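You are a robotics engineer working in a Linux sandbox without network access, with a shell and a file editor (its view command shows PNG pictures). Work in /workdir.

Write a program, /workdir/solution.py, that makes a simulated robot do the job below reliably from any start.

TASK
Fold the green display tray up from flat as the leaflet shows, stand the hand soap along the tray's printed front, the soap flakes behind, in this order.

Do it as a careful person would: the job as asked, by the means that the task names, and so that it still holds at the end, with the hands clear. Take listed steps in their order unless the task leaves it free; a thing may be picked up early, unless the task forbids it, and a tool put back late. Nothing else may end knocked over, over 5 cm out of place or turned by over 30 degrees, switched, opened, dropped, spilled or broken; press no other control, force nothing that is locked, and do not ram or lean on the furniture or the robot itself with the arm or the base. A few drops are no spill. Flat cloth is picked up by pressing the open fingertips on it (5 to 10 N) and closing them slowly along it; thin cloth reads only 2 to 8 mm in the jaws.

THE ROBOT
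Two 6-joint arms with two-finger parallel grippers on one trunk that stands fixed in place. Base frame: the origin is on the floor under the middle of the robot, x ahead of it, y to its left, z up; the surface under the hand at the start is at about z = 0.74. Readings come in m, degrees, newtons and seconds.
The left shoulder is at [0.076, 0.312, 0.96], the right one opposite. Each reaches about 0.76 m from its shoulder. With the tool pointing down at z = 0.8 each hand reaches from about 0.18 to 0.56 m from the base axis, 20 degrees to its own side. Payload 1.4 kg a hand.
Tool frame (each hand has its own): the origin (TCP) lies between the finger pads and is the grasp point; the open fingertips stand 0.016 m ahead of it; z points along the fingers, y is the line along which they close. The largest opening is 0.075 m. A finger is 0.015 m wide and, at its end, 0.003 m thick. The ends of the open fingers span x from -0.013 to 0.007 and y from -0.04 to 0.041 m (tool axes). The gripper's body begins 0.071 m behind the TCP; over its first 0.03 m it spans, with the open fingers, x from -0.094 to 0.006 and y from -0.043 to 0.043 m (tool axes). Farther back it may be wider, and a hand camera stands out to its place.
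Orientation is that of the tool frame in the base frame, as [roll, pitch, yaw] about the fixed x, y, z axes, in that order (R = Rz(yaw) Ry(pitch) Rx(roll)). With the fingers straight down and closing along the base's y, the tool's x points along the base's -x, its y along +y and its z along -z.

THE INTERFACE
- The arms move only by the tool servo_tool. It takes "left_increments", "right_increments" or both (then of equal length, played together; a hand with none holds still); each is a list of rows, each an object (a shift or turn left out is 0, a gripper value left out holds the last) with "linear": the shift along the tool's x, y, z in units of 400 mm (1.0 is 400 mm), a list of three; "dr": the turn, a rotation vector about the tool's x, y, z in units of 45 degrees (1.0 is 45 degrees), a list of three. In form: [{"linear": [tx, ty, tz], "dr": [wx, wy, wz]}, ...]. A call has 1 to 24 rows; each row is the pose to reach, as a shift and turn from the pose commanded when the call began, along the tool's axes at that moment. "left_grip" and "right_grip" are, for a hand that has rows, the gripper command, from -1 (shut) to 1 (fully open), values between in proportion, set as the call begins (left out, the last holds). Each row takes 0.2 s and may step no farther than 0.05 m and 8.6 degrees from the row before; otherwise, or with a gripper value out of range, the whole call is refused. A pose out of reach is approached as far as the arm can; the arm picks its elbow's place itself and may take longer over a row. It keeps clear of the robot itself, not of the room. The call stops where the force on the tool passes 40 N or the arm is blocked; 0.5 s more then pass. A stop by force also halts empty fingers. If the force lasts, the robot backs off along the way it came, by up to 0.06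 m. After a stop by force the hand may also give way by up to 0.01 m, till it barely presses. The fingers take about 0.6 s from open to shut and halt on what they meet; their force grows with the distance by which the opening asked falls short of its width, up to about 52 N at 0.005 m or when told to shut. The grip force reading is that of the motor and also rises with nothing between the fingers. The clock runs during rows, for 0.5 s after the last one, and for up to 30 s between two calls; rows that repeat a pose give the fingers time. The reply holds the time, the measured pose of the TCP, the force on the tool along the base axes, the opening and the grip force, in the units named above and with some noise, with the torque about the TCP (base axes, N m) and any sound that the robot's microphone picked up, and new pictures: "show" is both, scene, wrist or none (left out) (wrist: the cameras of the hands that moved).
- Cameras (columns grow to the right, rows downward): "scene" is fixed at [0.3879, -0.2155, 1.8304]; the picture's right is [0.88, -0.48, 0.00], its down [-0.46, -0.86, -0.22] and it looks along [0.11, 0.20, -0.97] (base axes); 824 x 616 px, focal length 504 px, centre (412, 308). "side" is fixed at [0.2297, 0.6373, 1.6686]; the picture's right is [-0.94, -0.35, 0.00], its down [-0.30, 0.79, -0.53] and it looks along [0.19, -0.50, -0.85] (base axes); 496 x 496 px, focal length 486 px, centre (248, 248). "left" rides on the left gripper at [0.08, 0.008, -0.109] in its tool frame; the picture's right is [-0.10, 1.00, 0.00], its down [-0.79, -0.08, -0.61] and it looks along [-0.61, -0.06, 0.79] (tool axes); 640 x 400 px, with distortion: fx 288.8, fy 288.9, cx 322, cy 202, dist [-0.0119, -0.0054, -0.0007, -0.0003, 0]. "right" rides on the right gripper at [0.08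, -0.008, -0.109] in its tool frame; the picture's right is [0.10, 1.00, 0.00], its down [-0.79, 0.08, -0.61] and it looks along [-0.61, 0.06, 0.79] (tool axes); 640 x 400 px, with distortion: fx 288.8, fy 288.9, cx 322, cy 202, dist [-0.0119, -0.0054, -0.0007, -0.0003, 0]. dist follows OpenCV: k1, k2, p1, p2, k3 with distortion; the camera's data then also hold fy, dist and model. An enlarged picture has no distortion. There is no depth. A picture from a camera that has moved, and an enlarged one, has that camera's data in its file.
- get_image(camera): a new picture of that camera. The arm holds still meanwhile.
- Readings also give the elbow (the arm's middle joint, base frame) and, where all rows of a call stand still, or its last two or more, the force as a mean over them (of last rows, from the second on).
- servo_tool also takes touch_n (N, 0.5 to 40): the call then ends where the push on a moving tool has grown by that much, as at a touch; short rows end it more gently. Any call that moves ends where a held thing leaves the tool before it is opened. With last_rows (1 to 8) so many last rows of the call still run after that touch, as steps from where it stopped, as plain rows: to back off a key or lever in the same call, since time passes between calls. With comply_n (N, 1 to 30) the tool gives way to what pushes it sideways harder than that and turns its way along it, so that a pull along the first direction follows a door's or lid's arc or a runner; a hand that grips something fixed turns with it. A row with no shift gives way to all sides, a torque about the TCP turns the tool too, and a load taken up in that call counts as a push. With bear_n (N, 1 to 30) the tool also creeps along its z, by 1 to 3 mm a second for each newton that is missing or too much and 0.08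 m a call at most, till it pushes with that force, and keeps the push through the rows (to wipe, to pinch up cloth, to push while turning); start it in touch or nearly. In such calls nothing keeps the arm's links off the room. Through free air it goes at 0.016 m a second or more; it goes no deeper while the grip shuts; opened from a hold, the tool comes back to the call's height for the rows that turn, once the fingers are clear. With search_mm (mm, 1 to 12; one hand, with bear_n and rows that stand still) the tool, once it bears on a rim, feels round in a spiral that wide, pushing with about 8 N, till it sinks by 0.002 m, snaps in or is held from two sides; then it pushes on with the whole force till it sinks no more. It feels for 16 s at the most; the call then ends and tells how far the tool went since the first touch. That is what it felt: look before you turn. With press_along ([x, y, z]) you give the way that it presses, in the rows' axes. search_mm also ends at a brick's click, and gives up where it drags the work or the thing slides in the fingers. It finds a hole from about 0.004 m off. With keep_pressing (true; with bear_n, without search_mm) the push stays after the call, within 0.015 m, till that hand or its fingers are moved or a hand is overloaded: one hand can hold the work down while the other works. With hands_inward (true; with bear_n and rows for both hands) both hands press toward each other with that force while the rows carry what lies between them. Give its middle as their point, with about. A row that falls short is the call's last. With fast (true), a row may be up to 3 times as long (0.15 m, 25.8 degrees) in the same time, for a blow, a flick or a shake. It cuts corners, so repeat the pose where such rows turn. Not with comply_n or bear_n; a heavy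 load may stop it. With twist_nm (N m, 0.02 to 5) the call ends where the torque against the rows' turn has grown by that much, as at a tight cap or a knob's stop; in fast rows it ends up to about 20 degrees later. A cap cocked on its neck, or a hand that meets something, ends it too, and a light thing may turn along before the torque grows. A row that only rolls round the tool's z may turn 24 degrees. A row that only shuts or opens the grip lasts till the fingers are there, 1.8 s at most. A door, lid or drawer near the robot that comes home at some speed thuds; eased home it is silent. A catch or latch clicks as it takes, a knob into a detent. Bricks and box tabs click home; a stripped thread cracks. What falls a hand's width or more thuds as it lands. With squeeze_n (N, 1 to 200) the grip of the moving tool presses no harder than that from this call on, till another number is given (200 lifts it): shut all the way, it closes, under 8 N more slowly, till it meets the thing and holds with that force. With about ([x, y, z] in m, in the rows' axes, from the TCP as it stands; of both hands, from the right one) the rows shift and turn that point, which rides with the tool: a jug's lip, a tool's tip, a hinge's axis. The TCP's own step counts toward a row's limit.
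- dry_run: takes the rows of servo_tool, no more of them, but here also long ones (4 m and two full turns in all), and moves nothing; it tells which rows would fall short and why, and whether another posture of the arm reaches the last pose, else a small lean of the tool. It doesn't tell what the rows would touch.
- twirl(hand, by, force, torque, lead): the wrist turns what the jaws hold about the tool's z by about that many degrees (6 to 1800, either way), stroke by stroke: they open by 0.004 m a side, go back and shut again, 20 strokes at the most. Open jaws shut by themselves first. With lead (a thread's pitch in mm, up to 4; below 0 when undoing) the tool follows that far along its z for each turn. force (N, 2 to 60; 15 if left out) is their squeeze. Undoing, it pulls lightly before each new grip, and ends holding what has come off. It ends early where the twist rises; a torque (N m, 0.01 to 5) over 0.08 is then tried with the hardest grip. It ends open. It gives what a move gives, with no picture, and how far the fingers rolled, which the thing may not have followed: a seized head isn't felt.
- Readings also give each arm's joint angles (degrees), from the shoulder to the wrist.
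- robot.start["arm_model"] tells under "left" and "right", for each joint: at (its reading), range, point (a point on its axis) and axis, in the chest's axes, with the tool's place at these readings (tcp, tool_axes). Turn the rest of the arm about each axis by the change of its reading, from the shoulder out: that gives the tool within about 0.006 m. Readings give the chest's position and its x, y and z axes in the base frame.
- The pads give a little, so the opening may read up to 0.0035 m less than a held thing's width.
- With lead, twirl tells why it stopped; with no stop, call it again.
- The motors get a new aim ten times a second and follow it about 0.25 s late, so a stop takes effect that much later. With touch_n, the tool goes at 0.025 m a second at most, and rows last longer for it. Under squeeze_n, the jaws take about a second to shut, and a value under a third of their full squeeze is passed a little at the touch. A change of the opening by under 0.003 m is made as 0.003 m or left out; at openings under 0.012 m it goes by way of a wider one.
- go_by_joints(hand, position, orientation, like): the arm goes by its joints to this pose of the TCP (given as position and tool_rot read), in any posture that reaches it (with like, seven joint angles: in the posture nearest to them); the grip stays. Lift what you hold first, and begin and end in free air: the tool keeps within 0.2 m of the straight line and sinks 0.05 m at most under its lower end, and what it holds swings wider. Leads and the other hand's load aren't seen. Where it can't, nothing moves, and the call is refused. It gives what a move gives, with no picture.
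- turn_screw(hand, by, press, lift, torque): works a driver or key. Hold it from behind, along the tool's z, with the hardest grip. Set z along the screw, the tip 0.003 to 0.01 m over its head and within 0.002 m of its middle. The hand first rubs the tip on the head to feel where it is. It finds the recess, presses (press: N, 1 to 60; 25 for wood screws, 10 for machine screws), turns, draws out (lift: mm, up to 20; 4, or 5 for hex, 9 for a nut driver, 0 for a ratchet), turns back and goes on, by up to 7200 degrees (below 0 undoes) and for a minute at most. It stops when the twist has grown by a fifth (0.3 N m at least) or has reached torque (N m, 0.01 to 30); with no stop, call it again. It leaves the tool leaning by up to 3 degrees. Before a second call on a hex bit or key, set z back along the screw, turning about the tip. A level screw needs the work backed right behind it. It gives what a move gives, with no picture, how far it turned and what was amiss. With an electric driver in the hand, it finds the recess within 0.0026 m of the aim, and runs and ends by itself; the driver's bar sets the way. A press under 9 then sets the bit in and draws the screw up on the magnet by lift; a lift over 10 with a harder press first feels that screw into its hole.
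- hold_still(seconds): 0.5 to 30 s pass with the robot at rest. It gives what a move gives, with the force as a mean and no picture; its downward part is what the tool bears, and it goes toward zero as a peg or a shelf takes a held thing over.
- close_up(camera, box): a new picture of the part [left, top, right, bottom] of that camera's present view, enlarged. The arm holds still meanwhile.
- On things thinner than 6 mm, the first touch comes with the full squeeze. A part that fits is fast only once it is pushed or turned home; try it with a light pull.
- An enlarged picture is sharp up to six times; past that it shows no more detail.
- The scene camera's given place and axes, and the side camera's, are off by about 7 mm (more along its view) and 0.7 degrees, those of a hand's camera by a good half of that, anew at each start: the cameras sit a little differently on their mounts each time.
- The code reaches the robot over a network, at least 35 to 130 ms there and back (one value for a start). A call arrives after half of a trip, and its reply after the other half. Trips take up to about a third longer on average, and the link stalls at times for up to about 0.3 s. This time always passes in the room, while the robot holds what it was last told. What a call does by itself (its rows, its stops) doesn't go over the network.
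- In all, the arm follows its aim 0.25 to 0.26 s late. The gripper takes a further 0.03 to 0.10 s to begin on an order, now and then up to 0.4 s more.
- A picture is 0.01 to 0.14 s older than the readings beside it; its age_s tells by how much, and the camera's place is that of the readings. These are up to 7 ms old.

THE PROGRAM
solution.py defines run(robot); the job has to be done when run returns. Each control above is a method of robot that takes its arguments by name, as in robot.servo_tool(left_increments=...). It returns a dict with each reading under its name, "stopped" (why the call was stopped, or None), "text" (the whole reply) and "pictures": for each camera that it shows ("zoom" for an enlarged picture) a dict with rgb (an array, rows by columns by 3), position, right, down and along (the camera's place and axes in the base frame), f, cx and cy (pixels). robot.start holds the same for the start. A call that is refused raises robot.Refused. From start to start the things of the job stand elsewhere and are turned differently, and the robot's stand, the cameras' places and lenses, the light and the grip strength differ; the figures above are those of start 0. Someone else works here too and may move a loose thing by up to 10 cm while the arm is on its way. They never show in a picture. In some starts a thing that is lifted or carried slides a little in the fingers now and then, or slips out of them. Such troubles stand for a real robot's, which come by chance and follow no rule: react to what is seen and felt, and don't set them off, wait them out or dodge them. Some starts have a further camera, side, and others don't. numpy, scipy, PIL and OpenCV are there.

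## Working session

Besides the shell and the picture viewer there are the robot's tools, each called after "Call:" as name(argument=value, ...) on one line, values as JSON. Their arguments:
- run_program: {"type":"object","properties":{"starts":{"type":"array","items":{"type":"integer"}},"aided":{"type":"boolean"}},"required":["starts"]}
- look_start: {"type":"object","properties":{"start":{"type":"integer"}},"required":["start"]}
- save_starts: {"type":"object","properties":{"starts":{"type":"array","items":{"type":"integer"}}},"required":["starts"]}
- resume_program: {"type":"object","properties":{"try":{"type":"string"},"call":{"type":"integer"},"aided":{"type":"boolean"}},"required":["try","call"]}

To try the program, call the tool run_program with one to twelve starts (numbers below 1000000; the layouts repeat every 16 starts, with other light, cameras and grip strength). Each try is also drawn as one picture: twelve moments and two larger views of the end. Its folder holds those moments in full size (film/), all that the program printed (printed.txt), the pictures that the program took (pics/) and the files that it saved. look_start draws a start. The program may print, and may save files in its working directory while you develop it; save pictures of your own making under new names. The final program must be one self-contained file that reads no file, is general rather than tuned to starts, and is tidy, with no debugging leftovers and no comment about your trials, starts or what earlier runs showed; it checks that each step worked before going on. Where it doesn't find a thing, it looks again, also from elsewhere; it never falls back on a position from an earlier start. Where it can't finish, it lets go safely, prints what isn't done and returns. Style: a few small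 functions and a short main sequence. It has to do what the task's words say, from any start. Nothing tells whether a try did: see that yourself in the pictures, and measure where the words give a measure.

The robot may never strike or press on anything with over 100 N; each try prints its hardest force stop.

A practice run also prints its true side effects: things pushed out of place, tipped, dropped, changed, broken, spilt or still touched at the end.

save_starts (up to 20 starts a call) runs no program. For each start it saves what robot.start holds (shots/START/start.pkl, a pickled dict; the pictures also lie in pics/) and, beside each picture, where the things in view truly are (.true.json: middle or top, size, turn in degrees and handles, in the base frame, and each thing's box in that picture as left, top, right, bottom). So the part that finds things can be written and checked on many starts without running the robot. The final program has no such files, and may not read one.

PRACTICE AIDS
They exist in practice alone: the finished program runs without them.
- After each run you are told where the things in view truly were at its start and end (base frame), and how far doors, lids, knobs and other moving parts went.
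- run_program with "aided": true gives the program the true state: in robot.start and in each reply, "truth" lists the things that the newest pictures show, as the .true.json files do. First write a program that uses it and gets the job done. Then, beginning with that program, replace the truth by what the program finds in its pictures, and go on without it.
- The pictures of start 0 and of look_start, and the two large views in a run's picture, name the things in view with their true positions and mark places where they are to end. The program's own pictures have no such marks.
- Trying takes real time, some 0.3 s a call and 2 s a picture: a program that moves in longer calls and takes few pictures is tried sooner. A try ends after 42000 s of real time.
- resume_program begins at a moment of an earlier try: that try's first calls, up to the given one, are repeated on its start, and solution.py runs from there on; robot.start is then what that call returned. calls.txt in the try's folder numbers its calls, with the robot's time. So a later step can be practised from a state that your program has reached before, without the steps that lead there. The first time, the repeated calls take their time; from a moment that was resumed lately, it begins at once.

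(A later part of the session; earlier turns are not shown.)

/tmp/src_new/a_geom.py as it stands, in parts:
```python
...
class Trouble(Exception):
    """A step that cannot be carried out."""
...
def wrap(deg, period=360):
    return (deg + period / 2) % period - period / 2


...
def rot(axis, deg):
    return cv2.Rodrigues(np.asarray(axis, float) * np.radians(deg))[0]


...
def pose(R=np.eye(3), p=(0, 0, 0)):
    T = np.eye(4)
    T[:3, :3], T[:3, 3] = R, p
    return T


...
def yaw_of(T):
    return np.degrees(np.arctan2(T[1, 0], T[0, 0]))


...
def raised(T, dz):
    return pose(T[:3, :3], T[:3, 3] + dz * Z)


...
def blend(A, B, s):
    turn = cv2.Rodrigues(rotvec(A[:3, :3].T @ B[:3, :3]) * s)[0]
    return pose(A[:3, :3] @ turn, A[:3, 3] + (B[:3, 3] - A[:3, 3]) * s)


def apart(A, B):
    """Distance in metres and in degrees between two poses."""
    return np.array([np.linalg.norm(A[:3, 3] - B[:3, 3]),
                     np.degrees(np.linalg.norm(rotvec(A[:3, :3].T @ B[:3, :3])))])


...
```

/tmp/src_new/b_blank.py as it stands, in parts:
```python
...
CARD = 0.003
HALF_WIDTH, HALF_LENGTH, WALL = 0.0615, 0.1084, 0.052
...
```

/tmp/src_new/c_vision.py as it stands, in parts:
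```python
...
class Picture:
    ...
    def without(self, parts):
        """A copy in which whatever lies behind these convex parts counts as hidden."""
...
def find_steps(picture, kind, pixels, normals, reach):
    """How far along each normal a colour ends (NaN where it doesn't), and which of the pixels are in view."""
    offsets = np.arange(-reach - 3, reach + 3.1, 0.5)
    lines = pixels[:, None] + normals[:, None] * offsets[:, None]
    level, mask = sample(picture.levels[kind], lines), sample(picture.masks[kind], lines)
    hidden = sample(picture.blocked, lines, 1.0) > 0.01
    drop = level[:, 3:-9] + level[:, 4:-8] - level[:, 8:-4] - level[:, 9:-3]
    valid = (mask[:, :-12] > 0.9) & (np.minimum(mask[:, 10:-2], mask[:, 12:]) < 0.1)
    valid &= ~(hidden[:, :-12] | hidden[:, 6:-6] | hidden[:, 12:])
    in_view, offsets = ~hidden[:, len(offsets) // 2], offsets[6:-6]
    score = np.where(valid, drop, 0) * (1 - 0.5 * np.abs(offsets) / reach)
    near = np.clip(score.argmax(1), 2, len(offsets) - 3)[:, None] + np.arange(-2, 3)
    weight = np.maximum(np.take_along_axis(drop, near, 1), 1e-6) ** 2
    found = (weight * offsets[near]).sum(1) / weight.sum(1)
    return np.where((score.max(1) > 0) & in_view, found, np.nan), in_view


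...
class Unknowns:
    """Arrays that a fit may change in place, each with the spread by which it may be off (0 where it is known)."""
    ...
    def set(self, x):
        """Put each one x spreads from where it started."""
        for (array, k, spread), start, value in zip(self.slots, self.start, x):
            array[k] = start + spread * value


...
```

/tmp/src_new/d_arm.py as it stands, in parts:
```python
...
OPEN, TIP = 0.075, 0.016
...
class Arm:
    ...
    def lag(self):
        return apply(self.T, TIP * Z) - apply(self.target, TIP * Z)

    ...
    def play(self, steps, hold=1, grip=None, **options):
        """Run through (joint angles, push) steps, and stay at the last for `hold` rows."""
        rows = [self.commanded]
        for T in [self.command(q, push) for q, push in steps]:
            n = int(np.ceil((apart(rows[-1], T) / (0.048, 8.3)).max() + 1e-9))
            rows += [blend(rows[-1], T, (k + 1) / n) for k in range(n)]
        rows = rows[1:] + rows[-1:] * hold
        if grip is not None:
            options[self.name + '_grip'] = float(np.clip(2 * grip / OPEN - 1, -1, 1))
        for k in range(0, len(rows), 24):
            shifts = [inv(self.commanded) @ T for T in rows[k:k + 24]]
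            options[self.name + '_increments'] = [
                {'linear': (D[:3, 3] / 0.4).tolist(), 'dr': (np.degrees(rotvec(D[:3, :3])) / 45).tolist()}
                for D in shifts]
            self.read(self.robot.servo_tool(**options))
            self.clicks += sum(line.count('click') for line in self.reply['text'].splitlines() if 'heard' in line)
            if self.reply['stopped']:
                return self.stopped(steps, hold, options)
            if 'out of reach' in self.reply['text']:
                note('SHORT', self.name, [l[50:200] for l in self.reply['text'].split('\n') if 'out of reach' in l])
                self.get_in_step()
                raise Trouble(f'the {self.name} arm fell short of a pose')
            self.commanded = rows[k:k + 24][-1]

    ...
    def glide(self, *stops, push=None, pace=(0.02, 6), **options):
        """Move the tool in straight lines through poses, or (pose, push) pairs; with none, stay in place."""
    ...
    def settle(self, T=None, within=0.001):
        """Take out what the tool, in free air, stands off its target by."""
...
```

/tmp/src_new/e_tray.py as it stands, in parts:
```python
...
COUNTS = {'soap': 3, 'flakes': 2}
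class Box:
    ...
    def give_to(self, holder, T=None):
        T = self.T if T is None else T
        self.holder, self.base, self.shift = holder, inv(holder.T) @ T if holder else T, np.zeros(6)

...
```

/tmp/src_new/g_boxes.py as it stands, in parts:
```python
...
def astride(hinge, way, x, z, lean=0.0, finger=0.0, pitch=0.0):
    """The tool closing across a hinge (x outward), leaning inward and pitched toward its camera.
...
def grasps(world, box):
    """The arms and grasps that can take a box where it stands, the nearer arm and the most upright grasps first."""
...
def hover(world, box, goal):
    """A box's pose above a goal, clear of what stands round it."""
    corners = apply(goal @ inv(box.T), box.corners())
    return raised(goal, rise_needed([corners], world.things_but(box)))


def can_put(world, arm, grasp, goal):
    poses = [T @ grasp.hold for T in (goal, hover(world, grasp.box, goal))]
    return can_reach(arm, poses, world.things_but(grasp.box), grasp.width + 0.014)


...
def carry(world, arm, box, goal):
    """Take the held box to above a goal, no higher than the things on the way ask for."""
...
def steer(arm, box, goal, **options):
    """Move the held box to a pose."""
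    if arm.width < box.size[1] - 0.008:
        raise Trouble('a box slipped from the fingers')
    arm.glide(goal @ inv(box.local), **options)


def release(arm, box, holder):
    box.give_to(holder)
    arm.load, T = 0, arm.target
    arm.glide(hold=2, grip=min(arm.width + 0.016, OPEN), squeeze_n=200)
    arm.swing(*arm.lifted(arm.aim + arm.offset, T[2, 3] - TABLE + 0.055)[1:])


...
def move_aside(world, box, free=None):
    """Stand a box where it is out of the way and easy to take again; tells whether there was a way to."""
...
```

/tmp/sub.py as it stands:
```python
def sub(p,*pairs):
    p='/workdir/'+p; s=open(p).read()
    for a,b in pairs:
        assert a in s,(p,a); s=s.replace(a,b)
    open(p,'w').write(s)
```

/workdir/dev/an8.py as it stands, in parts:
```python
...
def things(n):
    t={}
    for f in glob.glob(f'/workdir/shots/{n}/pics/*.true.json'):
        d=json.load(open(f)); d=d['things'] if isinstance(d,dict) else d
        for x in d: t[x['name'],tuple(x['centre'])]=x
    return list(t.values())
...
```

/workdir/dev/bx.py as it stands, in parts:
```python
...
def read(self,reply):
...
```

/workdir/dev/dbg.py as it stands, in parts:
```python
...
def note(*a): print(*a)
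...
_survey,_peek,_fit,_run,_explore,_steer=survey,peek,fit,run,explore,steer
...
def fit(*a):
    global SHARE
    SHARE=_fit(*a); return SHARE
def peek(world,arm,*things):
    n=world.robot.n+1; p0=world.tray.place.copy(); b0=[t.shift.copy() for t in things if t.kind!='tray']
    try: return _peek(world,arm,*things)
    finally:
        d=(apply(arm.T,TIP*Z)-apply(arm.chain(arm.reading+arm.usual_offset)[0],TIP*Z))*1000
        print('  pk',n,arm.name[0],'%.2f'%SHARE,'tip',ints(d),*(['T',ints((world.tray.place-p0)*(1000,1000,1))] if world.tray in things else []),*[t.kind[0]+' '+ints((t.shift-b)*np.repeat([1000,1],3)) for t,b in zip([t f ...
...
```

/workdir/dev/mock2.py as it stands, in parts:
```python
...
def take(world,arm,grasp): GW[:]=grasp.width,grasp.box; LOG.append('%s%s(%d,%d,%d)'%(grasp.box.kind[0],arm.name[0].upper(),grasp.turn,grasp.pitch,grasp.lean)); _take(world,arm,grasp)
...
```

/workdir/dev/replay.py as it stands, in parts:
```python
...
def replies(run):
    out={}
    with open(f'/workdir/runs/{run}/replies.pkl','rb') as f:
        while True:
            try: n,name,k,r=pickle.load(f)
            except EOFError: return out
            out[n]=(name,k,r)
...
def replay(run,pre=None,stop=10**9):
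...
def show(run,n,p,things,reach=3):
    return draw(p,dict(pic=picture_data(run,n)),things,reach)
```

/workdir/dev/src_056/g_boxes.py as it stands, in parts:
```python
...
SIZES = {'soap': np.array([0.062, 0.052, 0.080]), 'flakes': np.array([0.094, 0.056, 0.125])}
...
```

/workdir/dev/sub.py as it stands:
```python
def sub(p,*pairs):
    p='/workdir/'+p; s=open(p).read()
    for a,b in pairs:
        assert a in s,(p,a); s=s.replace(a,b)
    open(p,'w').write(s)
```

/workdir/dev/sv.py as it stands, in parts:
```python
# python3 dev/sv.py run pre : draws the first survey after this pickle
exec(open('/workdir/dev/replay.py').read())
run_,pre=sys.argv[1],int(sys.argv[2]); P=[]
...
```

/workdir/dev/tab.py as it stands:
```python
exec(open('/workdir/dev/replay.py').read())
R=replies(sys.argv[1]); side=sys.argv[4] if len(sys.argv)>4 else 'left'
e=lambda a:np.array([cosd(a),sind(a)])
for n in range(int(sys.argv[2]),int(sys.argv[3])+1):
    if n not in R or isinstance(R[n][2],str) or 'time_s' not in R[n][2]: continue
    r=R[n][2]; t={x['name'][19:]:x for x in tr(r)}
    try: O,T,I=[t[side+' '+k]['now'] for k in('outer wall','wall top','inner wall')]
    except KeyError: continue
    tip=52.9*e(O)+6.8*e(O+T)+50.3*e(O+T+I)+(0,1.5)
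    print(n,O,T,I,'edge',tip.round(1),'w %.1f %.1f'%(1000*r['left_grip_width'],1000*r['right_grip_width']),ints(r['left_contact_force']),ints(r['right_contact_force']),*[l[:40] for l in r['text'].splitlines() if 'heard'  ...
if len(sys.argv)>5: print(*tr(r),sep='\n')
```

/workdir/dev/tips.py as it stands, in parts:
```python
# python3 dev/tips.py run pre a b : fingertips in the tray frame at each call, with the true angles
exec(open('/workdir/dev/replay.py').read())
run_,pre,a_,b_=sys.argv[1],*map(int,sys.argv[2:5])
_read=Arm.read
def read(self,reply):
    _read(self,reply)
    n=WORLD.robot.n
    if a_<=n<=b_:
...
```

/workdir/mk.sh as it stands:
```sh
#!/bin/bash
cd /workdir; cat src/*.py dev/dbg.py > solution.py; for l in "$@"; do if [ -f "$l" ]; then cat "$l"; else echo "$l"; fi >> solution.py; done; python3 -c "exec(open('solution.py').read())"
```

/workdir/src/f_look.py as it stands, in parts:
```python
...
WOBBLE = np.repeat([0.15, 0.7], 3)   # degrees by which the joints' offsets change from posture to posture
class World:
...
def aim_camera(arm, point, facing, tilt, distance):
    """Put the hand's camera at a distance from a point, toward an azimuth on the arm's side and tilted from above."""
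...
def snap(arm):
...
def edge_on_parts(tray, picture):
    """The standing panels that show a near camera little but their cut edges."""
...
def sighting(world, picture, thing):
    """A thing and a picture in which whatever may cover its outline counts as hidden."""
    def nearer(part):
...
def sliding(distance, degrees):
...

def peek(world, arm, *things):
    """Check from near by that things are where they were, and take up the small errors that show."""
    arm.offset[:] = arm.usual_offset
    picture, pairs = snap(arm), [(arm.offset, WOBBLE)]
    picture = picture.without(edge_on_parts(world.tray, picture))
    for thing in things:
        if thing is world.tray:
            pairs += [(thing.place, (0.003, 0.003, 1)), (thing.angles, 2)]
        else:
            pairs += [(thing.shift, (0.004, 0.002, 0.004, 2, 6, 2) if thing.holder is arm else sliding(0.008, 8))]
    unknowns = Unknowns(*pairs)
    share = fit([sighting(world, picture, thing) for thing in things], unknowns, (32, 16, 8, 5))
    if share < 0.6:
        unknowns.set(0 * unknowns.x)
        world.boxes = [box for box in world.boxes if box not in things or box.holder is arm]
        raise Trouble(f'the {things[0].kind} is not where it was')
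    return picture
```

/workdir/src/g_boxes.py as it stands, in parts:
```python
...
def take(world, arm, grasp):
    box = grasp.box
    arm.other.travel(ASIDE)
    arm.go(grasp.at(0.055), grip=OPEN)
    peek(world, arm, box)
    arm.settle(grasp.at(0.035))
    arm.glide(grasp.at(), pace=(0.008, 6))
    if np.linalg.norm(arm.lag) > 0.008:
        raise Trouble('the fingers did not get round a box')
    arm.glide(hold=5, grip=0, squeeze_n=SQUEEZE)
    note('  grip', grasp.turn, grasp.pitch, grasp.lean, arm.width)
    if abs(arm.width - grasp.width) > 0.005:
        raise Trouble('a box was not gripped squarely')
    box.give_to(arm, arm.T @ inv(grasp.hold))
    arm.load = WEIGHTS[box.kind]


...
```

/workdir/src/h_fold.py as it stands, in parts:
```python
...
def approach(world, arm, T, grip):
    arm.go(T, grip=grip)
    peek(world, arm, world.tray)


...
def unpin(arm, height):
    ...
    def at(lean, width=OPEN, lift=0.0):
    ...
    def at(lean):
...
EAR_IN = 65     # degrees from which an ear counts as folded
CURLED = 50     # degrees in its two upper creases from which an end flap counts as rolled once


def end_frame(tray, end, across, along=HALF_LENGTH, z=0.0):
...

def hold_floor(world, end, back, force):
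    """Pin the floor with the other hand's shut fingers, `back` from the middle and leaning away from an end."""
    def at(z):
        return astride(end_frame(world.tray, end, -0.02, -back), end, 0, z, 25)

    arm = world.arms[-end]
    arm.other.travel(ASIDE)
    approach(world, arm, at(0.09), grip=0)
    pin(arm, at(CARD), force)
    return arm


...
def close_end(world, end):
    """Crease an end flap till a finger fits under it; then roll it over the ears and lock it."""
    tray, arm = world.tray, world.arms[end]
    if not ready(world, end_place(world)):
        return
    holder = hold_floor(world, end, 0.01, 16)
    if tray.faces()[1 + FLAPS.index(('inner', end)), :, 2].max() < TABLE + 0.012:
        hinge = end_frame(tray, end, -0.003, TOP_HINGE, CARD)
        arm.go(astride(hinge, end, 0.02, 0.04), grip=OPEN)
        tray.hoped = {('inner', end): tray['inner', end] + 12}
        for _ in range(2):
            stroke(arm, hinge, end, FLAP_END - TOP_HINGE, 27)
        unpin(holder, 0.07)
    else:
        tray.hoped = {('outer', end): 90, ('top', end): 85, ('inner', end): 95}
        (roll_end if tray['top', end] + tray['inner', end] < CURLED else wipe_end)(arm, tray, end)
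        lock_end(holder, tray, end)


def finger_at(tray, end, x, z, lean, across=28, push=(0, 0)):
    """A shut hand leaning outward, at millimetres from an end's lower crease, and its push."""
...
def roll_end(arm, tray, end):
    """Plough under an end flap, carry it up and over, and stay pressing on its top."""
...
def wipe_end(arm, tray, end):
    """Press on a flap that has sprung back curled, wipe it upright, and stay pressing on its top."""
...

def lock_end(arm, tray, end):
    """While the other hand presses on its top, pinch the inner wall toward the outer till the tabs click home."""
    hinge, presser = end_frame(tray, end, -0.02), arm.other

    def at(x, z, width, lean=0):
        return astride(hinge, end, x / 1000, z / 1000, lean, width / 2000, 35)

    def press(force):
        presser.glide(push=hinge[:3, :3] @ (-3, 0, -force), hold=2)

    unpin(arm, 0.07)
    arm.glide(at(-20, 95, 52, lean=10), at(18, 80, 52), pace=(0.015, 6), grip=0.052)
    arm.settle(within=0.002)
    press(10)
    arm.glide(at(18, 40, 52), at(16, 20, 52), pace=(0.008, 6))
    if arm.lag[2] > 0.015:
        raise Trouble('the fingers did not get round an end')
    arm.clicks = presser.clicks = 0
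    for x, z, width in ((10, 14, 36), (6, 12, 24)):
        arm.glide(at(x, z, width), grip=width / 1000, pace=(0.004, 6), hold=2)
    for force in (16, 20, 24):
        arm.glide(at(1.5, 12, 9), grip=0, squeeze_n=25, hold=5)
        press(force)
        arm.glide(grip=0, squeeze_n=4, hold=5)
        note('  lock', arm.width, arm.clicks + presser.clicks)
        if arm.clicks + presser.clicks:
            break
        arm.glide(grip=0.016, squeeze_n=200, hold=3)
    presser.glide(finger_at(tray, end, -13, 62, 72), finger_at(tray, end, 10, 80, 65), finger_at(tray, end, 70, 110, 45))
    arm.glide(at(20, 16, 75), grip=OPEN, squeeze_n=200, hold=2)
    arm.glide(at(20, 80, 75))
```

View /workdir/v/a.png

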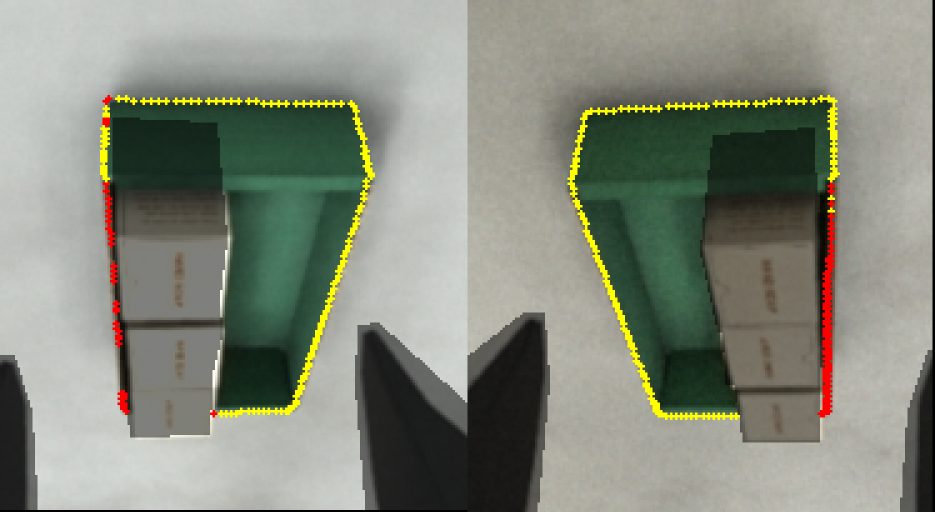

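```bash
cd /workdir && python3 - <<'E'
exec(open('dev/sub.py').read())
sub('src/c_vision.py',("""    in_view, offsets = ~hidden[:, len(offsets) // 2], offsets[6:-6]
""","""    in_view, offsets = ~hidden[:, np.abs(offsets + 1) < 4].any(1), offsets[6:-6]
"""))
sub('src/f_look.py',('''def peek(world, arm, *things):
    """Check from near by that things are where they were, and take up the small errors that show."""
    arm.offset[:] = arm.usual_offset
    picture, pairs = snap(arm), [(arm.offset, WOBBLE)]
    picture = picture.without(edge_on_parts(world.tray, picture))
    for thing in things:
        if thing is world.tray:
            pairs += [(thing.place, (0.003, 0.003, 1)), (thing.angles, 2)]
        else:
            pairs += [(thing.shift, (0.004, 0.002, 0.004, 2, 6, 2) if thing.holder is arm else sliding(0.008, 8))]
    unknowns = Unknowns(*pairs)
    share = fit([sighting(world, picture, thing) for thing in things], unknowns, (32, 16, 8, 5))
    if share < 0.6:
        unknowns.set(0 * unknowns.x)
        world.boxes = [box for box in world.boxes if box not in things or box.holder is arm]
        raise Trouble(f'the {things[0].kind} is not where it was')
    return picture
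''','''def peek(world, arms, *things):
    """Check from near by that things are where they were, and take up the small errors that show."""
    pictures, pairs = [], []
    for arm in arms:
        arm.offset[:] = arm.usual_offset
        picture = snap(arm)
        pictures.append(picture.without(edge_on_parts(world.tray, picture)))
        pairs.append((arm.offset, WOBBLE))
    for thing in things:
        if thing is world.tray:
            pairs += [(thing.place, (0.003, 0.003, 1)), (thing.angles, 2)]
        else:
            pairs += [(thing.shift, (0.004, 0.002, 0.004, 2, 6, 2) if thing.holder in arms else sliding(0.008, 8))]
    unknowns = Unknowns(*pairs)
    share = fit([sighting(world, picture, thing) for picture in pictures for thing in things], unknowns, (32, 16, 8, 5))
    if share < 0.6:
        unknowns.set(0 * unknowns.x)
        world.boxes = [box for box in world.boxes if box not in things or box.holder in arms]
        raise Trouble(f'the {things[0].kind} is not where it was')
    return pictures[0]
'''),("peek(world, arm, world.tray)","peek(world, [arm], world.tray)"))
sub('src/h_fold.py',("peek(world, arm, world.tray)","peek(world, [arm], world.tray)"))
s=open('src/g_boxes.py').read()
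s=s.replace("peek(world, arm, box)\n","peek(world, [arm], box)\n")
a=s.index('SHELF = ')
s=s[:a]+'''# Each berth, in millimetres toward the front and along the tray: where the box passes its neighbours' tops,
# where it passes the walls' tops, and where it is pushed to.
SHELF = {'soap': [((26, -61), (26, -61), (36, -71)), ((26, 4), (26, -2), (36, -8)), ((26, 67), (26, 59), (36, 65))],
         'flakes': [((-32, 45), (-24, 45), (-28, 55)), ((-32, -53), (-24, -45), (-28, -50))]}


def berth(tray, kind, k, stage=-1):
    """Where a box belongs: the soap along the front, the flakes behind."""
    x, y = np.array(SHELF[kind][k][stage]) / 1000
    return tray.T @ pose(rot(Z, 90), (x * tray.front, y, CARD + SIZES[kind][2] / 2))


def in_berth(world, kind, k):
    """The box that stands in a berth, if there is one."""
    goal = berth(world.tray, kind, k)
    for box in world.boxes:
        if box.kind == kind and apart(box.T, goal)[0] < 0.015 and abs(wrap(yaw_of(box.T) - yaw_of(goal), 180)) < 10:
            return box


def stand_in_tray(world, kind, k):
    """Put the nearest free box of a kind into a berth; one that cannot go there in one move is brought nearer."""
    tray, placed = world.tray, [in_berth(world, kind, j) for j in range(COUNTS[kind])]
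    boxes = [box for box in world.boxes if box.kind == kind and box not in placed]
    for box in sorted(boxes, key=lambda box: apart(box.T, tray.T)[0]):
        for (arm, grasp), turn in itertools.product(itertools.islice(grasps(world, box), 12), (0, 180)):
            if abs(grasp.lean) < 10 and can_put(world, arm, grasp, berth(tray, kind, k, 1) @ pose(rot(Z, turn))):
                take(world, arm, grasp)
                return lower_in(world, arm, box, lambda stage: berth(tray, kind, k, stage) @ pose(rot(Z, turn)))
        if move_aside(world, box):
            return
    raise Trouble(f'no more {kind} can be found and taken')


def lower_in(world, arm, box, goal):
    """While the other hand watches, lower the held box well clear of its neighbours and the walls; then push it up to them."""
    def lower(stage, height):
        steer(arm, box, raised(goal(stage), height), pace=(0.006, 4))
        note('  lag', (arm.lag * 1000).round(1))
        if arm.lag[2] > 0.008:
            raise Trouble('a box caught on the way into the tray')
        arm.settle(within=0.002)

    carry(world, arm, box, goal(0))
    aim_camera(arm.other, raised(world.tray.T, 0.06)[:3, 3] - 0.04 * arm.side * Y, 95, 52, 0.45)
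    peek(world, [arm, arm.other], world.tray, box)
    steer(arm, box, hover(world, box, goal(0)))
    lower(0, WALL + 0.009)
    lower(1, WALL + 0.007)
    peek(world, [arm, arm.other], world.tray, box)
    lower(1, WALL + 0.005)
    lower(1, 0.005)
    steer(arm, box, raised(goal(2), 0.003), pace=(0.003, 4))
    steer(arm, box, raised(goal(2), -0.003), pace=(0.003, 4))
    release(arm, box, world.tray)
    box.give_to(world.tray, blend(goal(2), goal(1), 0.2))
'''
open('src/g_boxes.py','w').write(s)
s=open('src/h_fold.py').read()
a=s.index("    for force in (16, 20, 24):"); b=s.index("    presser.glide(finger_at(tray, end, -13, 62, 72)")
s=s[:a]+'''    for squeeze in (7, 12, 20, 30):
        press(2)
        arm.glide(at(1.5, 12, 9), grip=0, squeeze_n=squeeze, hold=10)
        press(20)
        arm.glide(grip=0.016, squeeze_n=200, hold=3)
        note('  lock', arm.width, arm.clicks + presser.clicks)
        if arm.clicks + presser.clicks > 1:
            break
'''+s[b:]
open('src/h_fold.py','w').write(s)
sub('dev/dbg.py',("def peek(world,arm,*things):\n","def peek(world,arms,*things):\n    arm=arms[0]\n"),("_peek(world,arm,*things)","_peek(world,arms,*things)"))
E
grep -n "heard" runs/066_start9/calls.txt | head -3; python3 - <<'E'
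exec(open('/workdir/dev/replay.py').read())
R=replies('066_start9'); print(R[436][2]['text'][:900]); print([k for k in R[436][2]])
E
cat dev/mock2.py | head -30
```

```text
time_s: 1027.6
left_position: [0.4049, 0.1081, 0.7889]
left_tool_rot: [-112.3, 0.4, -179.8]
left_contact_force: [1.1, -3.5, 20.2]
left_mean force: [0.99, -3.75, 20.46]
left_torque: [-0.24, 0.2, -0.17]
left_grip_width: 0.0
left_gripper_force: 38.8
left_joint angles: [5.6, 50.4, 0.0, 107.4, 8.1, 23.0, 14.9]
left_elbow: [0.2819, 0.2781, 1.1281]
right_position: [0.3462, 0.119, 0.7695]
right_tool_rot: [177.4, 33.2, -178.9]
right_contact_force: [-2.5, -4.9, 2.1]
right_mean force: [-1.77, -4.33, 2.12]
right_torque: [0.02, 0.01, 0.06]
right_grip_width: 0.0157
right_gripper_force: 0.1
right_joint angles: [60.5, 51.2, 0.0, 81.9, 26.2, 116.6, 53.7]
right_elbow: [0.1711, -0.1039, 1.1261]
right joints allow a turn about the tool's z of: [60.0, -180.0]
chest position: [-0.0, -0.0001, 0.96]
chest axes: [[1.0, 0.0, 0.0002], [0.0, 1.0, 0.0001], [-0.0002, -0.0001, 1.0]]
heard: click, click
['stopped', 'text', 'time_s', 'left_position', 'left_tool_rot', 'left_contact_force', 'left_mean force', 'left_torque', 'left_grip_width', 'left_gripper_force', 'left_joint angles', 'left_elbow', 'right_position', 'right_tool_rot', 'right_contact_force', 'right_mean force', 'right_torque', 'right_grip_width', 'right_gripper_force', 'right_joint angles', 'right_elbow', "right joints allow a turn about the tool's z of", 'chest position', 'chest axes', 'heard', 'truth', 'pictures']
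exec(open('/workdir/dev/lay.py').read().split("if __name__")[0])
EDGES={0:(.33,.68,-.66),1:(.135,.72,-.67),2:(.17,.64,-.7),3:(.23,.6,-.78),4:(.24,.63,-.75),5:(.32,.73,-.63),6:(.21,.72,-.68),7:(.19,.63,-.75),8:(.23,.75,-.65),9:(.2,.75,-.62),10:(.18,.75,-.62),11:(.25,.75,-.65),12:(.18,.6,-.78),13:(.29,.64,-.7),14:(.22,.65,-.72),15:(.28,.65,-.72)}
LOG=[]; W=None; CUR=['']
def play(self,steps,hold=1,grip=None,**o):
    if grip is not None: self.width=max(grip,0.002) if not (o.get('squeeze_n')==SQUEEZE) else GW[0]
    if o.get('squeeze_n')==25: self.width=0.008
    for q,p in steps:
        self.command(q,p); self.reading=self.aim
        P=self.parts(); loose=[b for b in W.boxes if b.holder is not self and not(b is GW[1])]
        if loose:
            c=clearance(P,loose)
            if c<0.012 and 'stand' not in CUR[0] or c<0.002: HITS.setdefault(CUR[0],[]).append(round(c,3))
        x=np.vstack(P[2:5]); x=x[np.abs(x[:,1])<0.47]
        if len(x) and x[:,0].min()<0.14: HITS.setdefault('trunk '+CUR[0],[]).append(round(x[:,0].min(),3))
Arm.play=play; GW=[0,None]
_take=take
def take(world,arm,grasp): GW[:]=grasp.width,grasp.box; LOG.append('%s%s(%d,%d,%d)'%(grasp.box.kind[0],arm.name[0].upper(),grasp.turn,grasp.pitch,grasp.lean)); _take(world,arm,grasp)
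def peek(*a): pass
Arm.lag=property(lambda s:np.zeros(3))
def note(*a):
    if a[0]=='==': CUR[0]=a[1]
    if a[0]=='  aside': LOG.append('%s>%s'%(a[2].round(2),a[3].round(2)))
def survey(world):
    t=world.tray; CUR[0]='survey'
    for f,v in t.hoped.items(): t.angles[FLAPS.index(f)]=v
    t.hoped={}
    for arm in world.arms.values(): aim_camera(arm,t.T[:3,3],100,45,0.42)
    GW[1]=None
def find_front(world): world.tray.front=FRONT
JOB[2]=JOB[2][:2]+(find_front,)
```

```bash
cd /workdir && python3 - <<'E'
exec(open('dev/sub.py').read())
sub('src/d_arm.py',("""sum(line.count('click') for line in self.reply['text'].splitlines() if 'heard' in line)""","""str(self.reply.get('heard')).count('click')"""))
E
./mk.sh "RESUME='064_start9/pre395'" "TRIES=3"
```

```text
(no output)
```

Call:
resume_program(try="064_start9", call=395, aided=true)

```text
start 9: the program ran to its end; ended at 1221 s after 135 calls; force stops 0; side effects: none; picture: runs/067_start9/film.png
truly, at the start (base frame, m): green display tray middle [0.363, 0.035, 0.741], turned -83.0 degrees; hand soap box middle [0.301, 0.449, 0.78], turned 45.0 degrees; hand soap box middle [0.436, 0.372, 0.78], turned 161.0 degrees; hand soap box middle [0.543, 0.295, 0.78], turned -22.0 degrees; soap flakes box middle [0.421, -0.271, 0.802], turned 110.0 degrees; soap flakes box middle [0.526, -0.168, 0.802], turned -174.0 degrees; green display tray right inner wall middle [0.386, -0.158, 0.741], turned to 0.0 degrees (shut 90.0, open 0.0); green display tray left inner wall middle [0.341, 0.227, 0.741], turned to 0.0 degrees (shut 90.0, open 0.0); green display tray right wall top middle [0.383, -0.129, 0.741], turned to 0.0 degrees (shut 90.0, open 0.0); green display tray right front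 ear middle [0.293, -0.107, 0.741], turned to 0.0 degrees (shut 90.0, open 0.0); green display tray left wall top middle [0.344, 0.198, 0.741], turned to 0.0 degrees (shut 90.0, open 0.0); green display tray right outer wall middle [0.379, -0.1, 0.741], turned to 0.0 degrees (shut 90.0, open 0.0); green display tray left outer wall middle [0.348, 0.169, 0.741], turned to 0.0 degrees (shut 90.0, open 0.0)
truly, at the end (base frame, m): green display tray middle [0.374, -0.084, 0.742], turned -90.0 degrees; hand soap box middle [0.303, 0.519, 0.78], turned 42.0 degrees; hand soap box middle [0.44, 0.523, 0.78], turned -149.0 degrees; hand soap box middle [0.371, 0.619, 0.78], turned 47.0 degrees; soap flakes box middle [0.424, -0.522, 0.802], turned -33.0 degrees; soap flakes box middle [0.27, -0.52, 0.802], turned 132.0 degrees; green display tray right front ear middle [0.334, -0.191, 0.771], turned to 86.2 degrees (shut 90.0, open 0.0); green display tray right back ear middle [0.411, -0.191, 0.77], turned to 86.4 degrees (shut 90.0, open 0.0); green display tray left inner wall middle [0.374, 0.073, 0.786], turned to 47.7 degrees (shut 90.0, open 0.0); green display tray right wall top middle [0.373, -0.249, 0.742], turned to 0.0 degrees (shut 90.0, open 0.0); green display tray right outer wall middle [0.373, -0.219, 0.742], turned to -0.0 degrees (shut 90.0, open 0.0); green display tray right inner wall middle [0.373, -0.278, 0.742], turned to 0.0 degrees (shut 90.0, open 0.0); green display tray left wall top middle [0.374, 0.077, 0.758], turned to 42.1 degrees (shut 90.0, open 0.0); green display tray front wall middle [0.307, -0.084, 0.768], turned to 79.6 degrees (shut 90.0, open 0.0); green display tray left front ear middle [0.333, 0.03, 0.771], turned to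 70.9 degrees (shut 90.0, open 0.0); green display tray back wall middle [0.439, -0.084, 0.768], turned to 82.7 degrees (shut 90.0, open 0.0)
truly, parts that move: green display tray right inner wall turns from 90 (shut) to 0 (open) degrees: 0 at the start, 0 to 0 on the way, 0 at the end; green display tray left inner wall turns from 90 (shut) to 0 (open) degrees: 0 at the start, 0 to 110.6 on the way, 47.7 at the end; green display tray right wall top turns from 90 (shut) to 0 (open) degrees: 0 at the start, 0 to 0 on the way, 0 at the end; green display tray right front ear turns from 90 (shut) to 0 (open) degrees: 0 at the start, 0 to 86.9 on the way, 86.2 at the end; green display tray left wall top turns from 90 (shut) to 0 (open) degrees: 0 at the start, 0 to 78.1 on the way, 42.1 at the end; green display tray right outer wall turns from 90 (shut) to 0 (open) degrees: 0 at the start, -0.1 to 0.3 on the way, -0 at the end; green display tray left outer wall turns from 90 (shut) to 0 (open) degrees: 0 at the start, 0 to 90.1 on the way, 14.3 at the end; green display tray front wall turns from 90 (shut) to 0 (open) degrees: 81.9 at the start, 79.6 to 87.7 on the way, 79.6 at the end
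[395] 12s 0.385,-0.001,1 err 3,-6,-0.4 W+81/82 W-82/82 E++87/88 E-+87/87 I+13/17 E+-94/87 E--87/87
== roll the left end over
  pk 407 r 0.97 tip 2,0,1 T -2,2,0
STOP stopped in row 3 (right hand): the held thing left the tool; the commanded pose is now the measured one
  lock 0.016 0
  lock 0.0157 0
  lock 0.0157 0
  lock 0.0157 0
[445] 155s 0.382,-0.011,1 err 2,-5,-0.2 W+84/83 W-82/82 E++87/88 E-+87/87 O+65/52 T+86/45 I+95/65 E+-94/87 E--87/86
== roll the left end over
  pk 456 r 0.78 tip 3,-3,-3 T 0,-3,0
Trouble: the fingers did not get round an end
  tracked [0.77 0.81 0.82]
[474] 223s 0.383,-0.003,0 err 2,3,-0.7 W+84/84 W-82/82 E++87/88 E-+87/86 O+59/47 T+84/45 I+95/65 E+-94/87 E--87/86
== roll the left end over
  pk 485 r 0.83 tip 1,1,1 T -1,-5,0
  lock 0.0157 0
  lock 0.016 0
  lock 0.016 0
  lock 0.0166 0
  tracked [0.7  0.71 0.7 ]
[524] 341s 0.375,-0.049,-1 err 1,35,-0.7 W+83/83 W-81/80 E++87/87 E-+87/71 O+65/14 T+82/42 I+95/48 E+-94/86 E--87/86 O-3/-0 T-5/0 I-5/0
```

```bash
cd /workdir && python3 dev/tab.py 067_start9 420 445 left | cut -c1-200;  python3 dev/tips.py 067_start9 395 425 431 | grep -v pk | cut -c1-110; python3 dev/tips.py 067_start9 445 462 474 | cut -c1-170 | tail -12;  python3 dev/tips.py 067_start9 474 491 503 | cut -c1-170 | tail -13
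```

```text
420 85.6 78.1 30.8 edge [-51.2  43.6] w 0.0 52.2 -1,0,17 -5,-7,0
421 85.6 78.1 30.6 edge [-51.2  43.7] w 0.0 52.2 -2,-2,12 -4,-8,0
422 87.3 74.2 62.2 edge [-40.3  21.7] w 0.0 52.2 -1,-2,10 -1,-1,6
423 87.8 74.5 73.1 edge [-33.  15.] w 0.0 37.1 -2,-1,11 -4,-8,4
424 88.5 74.4 87.7 edge [-21.8   8.9] w 0.0 22.4 0,-1,1 -1,0,0
425 88.5 74.9 87.3 edge [-21.8   8.9] w 0.0 22.7 6,-2,7 0,0,0
426 88.6 76.5 87.8 edge [-20.1   8.1] w 0.0 22.4 6,-2,7 0,-1,5
427 88.6 76.7 87.3 edge [-20.3   8.1] w 0.0 22.4 4,-1,-3 1,-1,5
428 90.0 69.7 110.4 edge [-6.3  6.5] w 0.0 9.0 4,-1,-2 -3,-6,3
429 89.9 69.8 110.2 edge [-6.4  6.5] w 0.0 9.0 3,-1,18 -2,-5,2
430 89.7 70.1 108.3 edge [-7.8  6.5] w 0.0 16.0 3,-1,18 -1,-3,3
431 89.7 69.8 108.5 edge [-7.8  6.5] w 0.0 16.0 4,-1,-2 -2,-3,2
432 90.1 70.2 109.9 edge [-6.3  6.4] w 0.0 9.0 4,-2,-2 -1,-4,4
433 90.0 70.4 109.7 edge [-6.3  6.4] w 0.0 9.0 2,-1,18 -2,-3,3
434 89.7 70.0 108.4 edge [-7.8  6.5] w 0.0 15.7 3,0,18 -1,-4,2
435 89.7 69.8 108.5 edge [-7.8  6.5] w 0.0 15.7 2,-2,0 -2,-2,3
436 90.0 69.5 110.6 edge [-6.3  6.5] w 0.0 8.6 1,-1,-2 -2,-6,2
437 90.0 69.5 110.5 edge [-6.4  6.5] w 0.0 8.6 3,-1,17 -2,-6,2
438 89.7 70.0 108.4 edge [-7.8  6.5] w 0.0 15.7 2,0,19 -3,-2,3
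439 89.7 69.7 108.6 edge [-7.8  6.5] w 0.0 15.7 -2,-3,1 -2,-4,2
440 90.1 69.7 110.3 edge [-6.4  6.4] w 0.0 8.6 -2,-2,1 -1,-2,2
441 90.1 69.7 110.3 edge [-6.4  6.4] w 0.0 8.6 2,-1,18 0,-4,3
442 89.8 70.0 108.3 edge [-7.9  6.5] w 0.0 15.7 2,1,19 -3,-6,2
443 89.8 69.7 108.6 edge [-7.9  6.5] w 0.0 15.7 -1,-1,-3 -4,-7,2
444 54.7 44.8 65.6 edge [-19.2  64.3] w 0.0 74.9 0,-1,-2 3,6,-2
445 51.8 44.8 65.4 edge [-15.9  65.4] w 0.0 74.9 0,-1,-3 0,0,-3
[395] 1s 0.385,-0.001,1 err 3,-6,-0.4 W+81/82 W-82/82 E++87/88 E-+87/87 I+13/17 E+-94/87 E--87/87
== roll the left end over
STOP stopped in row 3 (right hand): the held thing left the tool; the commanded pose is now the measured one
    425 l [27,90,50] w 0.0 lag -1,-5,-4 F 6,-2,7 g 38 | -4,7,-1 W+83 W-83 O+88 T+75 I+87 
    426 r [-17,115,17] [-17,92,17] w 22.4 lag 3,1,5 F 0,-1,5 g 0 | -4,7,-1 W+83 W-83 O+89 T+76 I+88 
    427 l [27,90,52] w 0.0 lag -1,-5,-2 F 4,-1,-3 g 39 | -4,8,0 W+83 W-83 O+89 T+77 I+87 
    428 r [-18,115,16] [-18,106,16] w 9.0 lag 2,5,4 F -3,-6,3 g 16 | -2,9,1 W+83 W-83 O+90 T+70 I+110 
    429 l [26,91,48] w 0.0 lag -2,-4,-6 F 3,-1,18 g 38 | -2,9,1 W+83 W-83 O+90 T+70 I+110 
    430 r [-18,118,15] [-18,102,15] w 16.0 lag 2,5,3 F -1,-3,3 g 0 | -2,9,1 W+83 W-83 O+90 T+70 I+108 
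  lock 0.016 0
    431 l [26,91,53] w 0.0 lag -2,-4,-1 F 4,-1,-2 g 38 | -3,9,1 W+83 W-83 O+90 T+70 I+108 
stop 432
    465 l [29,107,51] w 0.0 lag 1,8,12 F 0,2,9 g 38 | -1,8,0 W+82 W-82 O+55 T+47 I+70 
    466 l [28,92,49] w 0.0 lag 0,3,-5 F 5,6,13 g 38 | -1,8,0 W+83 W-83 O+70 T+47 I+67 
    467 r [-19,-10,74] w 0.0 lag 1,0,1 F 0,0,-3 g 39 | -1,8,0 W+85 W-85 O+73 T+56 I+58 
    468 r [-21,127,80] [-21,75,79] w 51.8 lag -1,0,-1 F -4,-8,0 g 0 | -1,8,0 W+86 W-85 O+73 T+58 I+56 
    469 l [28,88,49] w 0.0 lag 0,-1,-5 F 2,4,8 g 39 | -1,8,0 W+86 W-85 O+73 T+58 I+55 
    470 r [-19,125,51] [-19,73,52] w 52.2 lag 1,0,32 F -5,1,18 g 1 | -1,8,0 W+87 W-86 O+73 T+58 I+55 
Trouble: the fingers did not get round an end
    471 r [-21,137,53] [-20,64,55] w 72.6 lag -2,2,2 F -1,-1,-4 g 0 | -1,8,0 W+87 W-87 O+74 T+62 I+52 
    472 r [-47,137,92] [-46,65,93] w 72.6 lag -2,0,5 F 1,1,-1 g 0 | -1,8,0 W+87 W-86 O+74 T+62 I+51 
    473 l [29,89,53] [29,83,71] w 19.5 lag 1,-2,12 F 2,0,1 g 0 | -1,8,0 W+86 W-86 O+72 T+62 I+52 
    474 l [29,128,81] [28,122,99] w 19.8 lag 0,1,-5 F 4,1,-4 g 0 | 0,8,0 W+84 W-82 O+47 T+45 I+65 
stop 475
    492 l [25,93,55] w 0.0 lag -3,-4,2 F -1,0,5 g 38 | 0,2,1 W+84 W-82 O+51 T+48 I+71 
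    493 l [28,93,55] w 0.0 lag 0,-3,3 F 5,0,0 g 38 | 0,2,1 W+84 W-82 O+51 T+48 I+71 
    494 l [29,96,55] w 0.0 lag 1,-1,2 F 6,-1,-1 g 38 | 0,2,1 W+84 W-82 O+51 T+48 I+71 
    495 l [27,96,55] w 0.0 lag -1,-1,2 F 6,-1,-1 g 38 | 0,2,1 W+84 W-82 O+51 T+48 I+71 
    496 l [27,115,51] w 0.0 lag -1,-4,12 F -6,-2,6 g 37 | 0,2,1 W+84 W-84 O+36 T+48 I+74 
    497 l [26,109,48] w 0.0 lag -2,9,9 F -1,2,8 g 38 | 0,2,1 W+84 W-85 O+40 T+50 I+74 
    498 l [25,97,47] w 0.0 lag -3,9,-7 F 3,8,13 g 38 | 0,2,1 W+87 W-87 O+52 T+50 I+73 
    499 r [-17,-10,74] w 0.0 lag 3,0,1 F 0,-1,-3 g 36 | -1,0,1 W+87 W-88 O+52 T+50 I+73 
    500 r [-18,129,84] [-18,76,83] w 52.2 lag 2,2,3 F -4,-9,0 g 0 | -1,0,1 W+87 W-88 O+53 T+50 I+73 
    501 r [-19,127,81] [-19,75,81] w 52.2 lag 1,0,1 F -4,-9,0 g 0 | -1,0,1 W+87 W-88 O+53 T+50 I+73 
    502 l [25,93,49] w 0.0 lag -3,5,-5 F 4,6,7 g 38 | -1,-1,1 W+87 W-88 O+53 T+50 I+73 
    503 r [-17,124,21] [-17,72,21] w 52.2 lag 3,-1,1 F 0,1,3 g 0 | -33,-34,-12 W+83 W-85 O+20 T+54 I+74 
stop 504
```

```bash
cd /workdir && python3 - <<'E'
exec(open('dev/sub.py').read())
s=open('src/h_fold.py').read()
a=s.index("def lock_end")
s=s[:a]+'''def lock_end(arm, tray, end):
    """Pinch the inner wall to the outer, so that the tabs stand in their slots; then the other hand presses them home."""
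    hinge, presser = end_frame(tray, end, -0.02), arm.other

    def at(x, z, width, lean=0):
        return astride(hinge, end, x / 1000, z / 1000, lean, width / 2000, 35)

    def press(force):
        presser.glide(push=hinge[:3, :3] @ (-3, 0, -force), hold=2)

    unpin(arm, 0.07)
    arm.glide(at(-15, 95, 58, lean=10), at(26, 80, 58), pace=(0.015, 6), grip=0.058)
    arm.settle(within=0.002)
    press(10)
    arm.glide(at(26, 40, 58), at(22, 18, 58), pace=(0.008, 6))
    if arm.lag[2] > 0.015:
        raise Trouble('the fingers did not get round an end')
    arm.clicks = presser.clicks = 0
    for x, z, width in ((12, 14, 40), (6, 12, 24)):
        arm.glide(at(x, z, width), grip=width / 1000, pace=(0.004, 6), hold=2)
    hope_for(tray, end, PINCHED)
    for force in (22, 27, 32, 37):
        press(3)
        arm.glide(at(1.5, 12, 9), grip=0, squeeze_n=12, hold=8)
        press(14)
        arm.glide(grip=0.014, squeeze_n=200, hold=2)
        press(force)
        note('  lock', force, arm.width, arm.clicks + presser.clicks)
        if arm.clicks + presser.clicks:
            hope_for(tray, end, LOCKED)
            break
    presser.glide(finger_at(tray, end, -13, 62, 72), finger_at(tray, end, 10, 80, 65), finger_at(tray, end, 70, 110, 45))
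    arm.glide(at(20, 16, 75), grip=OPEN, squeeze_n=200, hold=2)
    arm.glide(at(20, 80, 75))
'''
s=s.replace("""        tray.hoped = {('outer', end): 90, ('top', end): 85, ('inner', end): 95}
        (roll_end if tray['top', end] + tray['inner', end] < CURLED else wipe_end)(arm, tray, end)
""","""        if tray['top', end] < ROLLED[1] / 2:
            hope_for(tray, end, ROLLED)
            roll_end(arm, tray, end)
        else:
            wipe_end(arm, tray, end)
""")
s=s.replace("CURLED = 50     # degrees in its two upper creases from which an end flap counts as rolled once\n",
"ROLLED, PINCHED, LOCKED = (46, 43, 28), (52, 46, 65), (90, 90, 89)  # an end's three creases, once it is let go\n")
s=s.replace('''def hold_floor(''','''def hope_for(tray, end, angles):
    tray.hoped = dict(zip((('outer', end), ('top', end), ('inner', end)), angles))


def hold_floor(''')
open('src/h_fold.py','w').write(s)
E
./mk.sh "RESUME='064_start9/pre395'" "TRIES=3"
```

```text
(no output)
```

Call:
resume_program(try="064_start9", call=395, aided=true)

```text
start 9: the program ran to its end; ended at 1185 s after 118 calls; force stops 0; side effects: none; picture: runs/068_start9/film.png
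truly, at the start (base frame, m): green display tray middle [0.363, 0.035, 0.741], turned -83.0 degrees; hand soap box middle [0.301, 0.449, 0.78], turned 45.0 degrees; hand soap box middle [0.436, 0.372, 0.78], turned 161.0 degrees; hand soap box middle [0.543, 0.295, 0.78], turned -22.0 degrees; soap flakes box middle [0.421, -0.271, 0.802], turned 110.0 degrees; soap flakes box middle [0.526, -0.168, 0.802], turned -174.0 degrees; green display tray right inner wall middle [0.386, -0.158, 0.741], turned to 0.0 degrees (shut 90.0, open 0.0); green display tray left inner wall middle [0.341, 0.227, 0.741], turned to 0.0 degrees (shut 90.0, open 0.0); green display tray right wall top middle [0.383, -0.129, 0.741], turned to 0.0 degrees (shut 90.0, open 0.0); green display tray right front ear middle [0.293, -0.107, 0.741], turned to 0.0 degrees (shut 90.0, open 0.0); green display tray left wall top middle [0.344, 0.198, 0.741], turned to 0.0 degrees (shut 90.0, open 0.0); green display tray right outer wall middle [0.379, -0.1, 0.741], turned to 0.0 degrees (shut 90.0, open 0.0); green display tray left outer wall middle [0.348, 0.169, 0.741], turned to 0.0 degrees (shut 90.0, open 0.0)
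truly, at the end (base frame, m): green display tray middle [0.385, 0.006, 0.741], turned -92.0 degrees; hand soap box middle [0.303, 0.519, 0.78], turned 42.0 degrees; hand soap box middle [0.44, 0.523, 0.78], turned -149.0 degrees; hand soap box middle [0.371, 0.619, 0.78], turned 47.0 degrees; soap flakes box middle [0.424, -0.522, 0.802], turned -33.0 degrees; soap flakes box middle [0.27, -0.52, 0.802], turned 132.0 degrees; green display tray left inner wall middle [0.388, 0.122, 0.8], turned to 61.6 degrees (shut 90.0, open 0.0); green display tray left wall top middle [0.389, 0.146, 0.787], turned to 44.9 degrees (shut 90.0, open 0.0); green display tray left front ear middle [0.35, 0.115, 0.77], turned to 84.8 degrees (shut 90.0, open 0.0); green display tray left outer wall middle [0.389, 0.131, 0.763], turned to 52.3 degrees (shut 90.0, open 0.0); green display tray right front ear middle [0.343, -0.099, 0.77], turned to 86.6 degrees (shut 90.0, open 0.0); green display tray right inner wall middle [0.378, -0.188, 0.742], turned to -0.0 degrees (shut 90.0, open 0.0); green display tray left back ear middle [0.425, 0.111, 0.77], turned to 87.8 degrees (shut 90.0, open 0.0); green display tray right wall top middle [0.379, -0.159, 0.742], turned to 0.0 degrees (shut 90.0, open 0.0); green display tray right back ear middle [0.418, -0.102, 0.77], turned to 86.8 degrees (shut 90.0, open 0.0); green display tray right outer wall middle [0.38, -0.129, 0.742], turned to 0.0 degrees (shut 90.0, open 0.0)
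truly, parts that move: green display tray right inner wall turns from 90 (shut) to 0 (open) degrees: 0 at the start, 0 to 0 on the way, -0 at the end; green display tray left inner wall turns from 90 (shut) to 0 (open) degrees: 0 at the start, 0 to 110.3 on the way, 61.6 at the end; green display tray right wall top turns from 90 (shut) to 0 (open) degrees: 0 at the start, 0 to 0 on the way, 0 at the end; green display tray right front ear turns from 90 (shut) to 0 (open) degrees: 0 at the start, 0 to 86.9 on the way, 86.6 at the end; green display tray left wall top turns from 90 (shut) to 0 (open) degrees: 0 at the start, 0 to 78.2 on the way, 44.9 at the end; green display tray right outer wall turns from 90 (shut) to 0 (open) degrees: 0 at the start, 0 to 0.1 on the way, 0 at the end; green display tray left outer wall turns from 90 (shut) to 0 (open) degrees: 0 at the start, 0 to 91.4 on the way, 52.3 at the end; green display tray front wall turns from 90 (shut) to 0 (open) degrees: 81.9 at the start, 81.7 to 92 on the way, 81.7 at the end
[395] 14s 0.384,-0.001,1 err 2,-6,-0.4 W+81/82 W-82/82 E++87/88 E-+87/87 I+15/17 E+-94/87 E--87/87
== roll the left end over
  pk 407 r 0.98 tip 1,0,1 T -2,1,0
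STOP stopped in row 3 (right hand): the held thing left the tool; the commanded pose is now the measured one
  lock 22 0.0138 0
  lock 27 0.0141 0
STOP stopped in row 5 (left hand): the arm was blocked (hand on something outside); the commanded pose is now the m
Trouble: stopped in row 5 (left hand): the arm was blocked (hand on something outside); the commanded pose is now the measured one
[442] 134s 0.382,0.008,-1 err 2,-4,-0.6 W+83/83 W-82/82 E++87/88 E-+87/84 O+56/52 T+52/45 I+67/64 E+-94/87 E--87/87
== roll the left end over
  pk 453 r 0.92 tip 1,0,0 T -1,-1,0
Trouble: the fingers did not get round an end
  tracked [0.89]
[475] 211s 0.384,0.003,-1 err 2,-5,-0.4 W+83/83 W-82/82 E++87/88 E-+87/87 O+55/52 T+52/45 I+67/61 E+-94/87 E--87/87
== roll the left end over
  pk 486 r 0.92 tip 1,0,0 T -2,0,0
Trouble: the fingers did not get round an end
[507] 283s 0.387,0.002,-2 err 2,-4,-0.4 W+83/84 W-82/82 E++87/88 E-+87/85 O+55/52 T+52/45 I+67/62 E+-93/87 E--87/87
```

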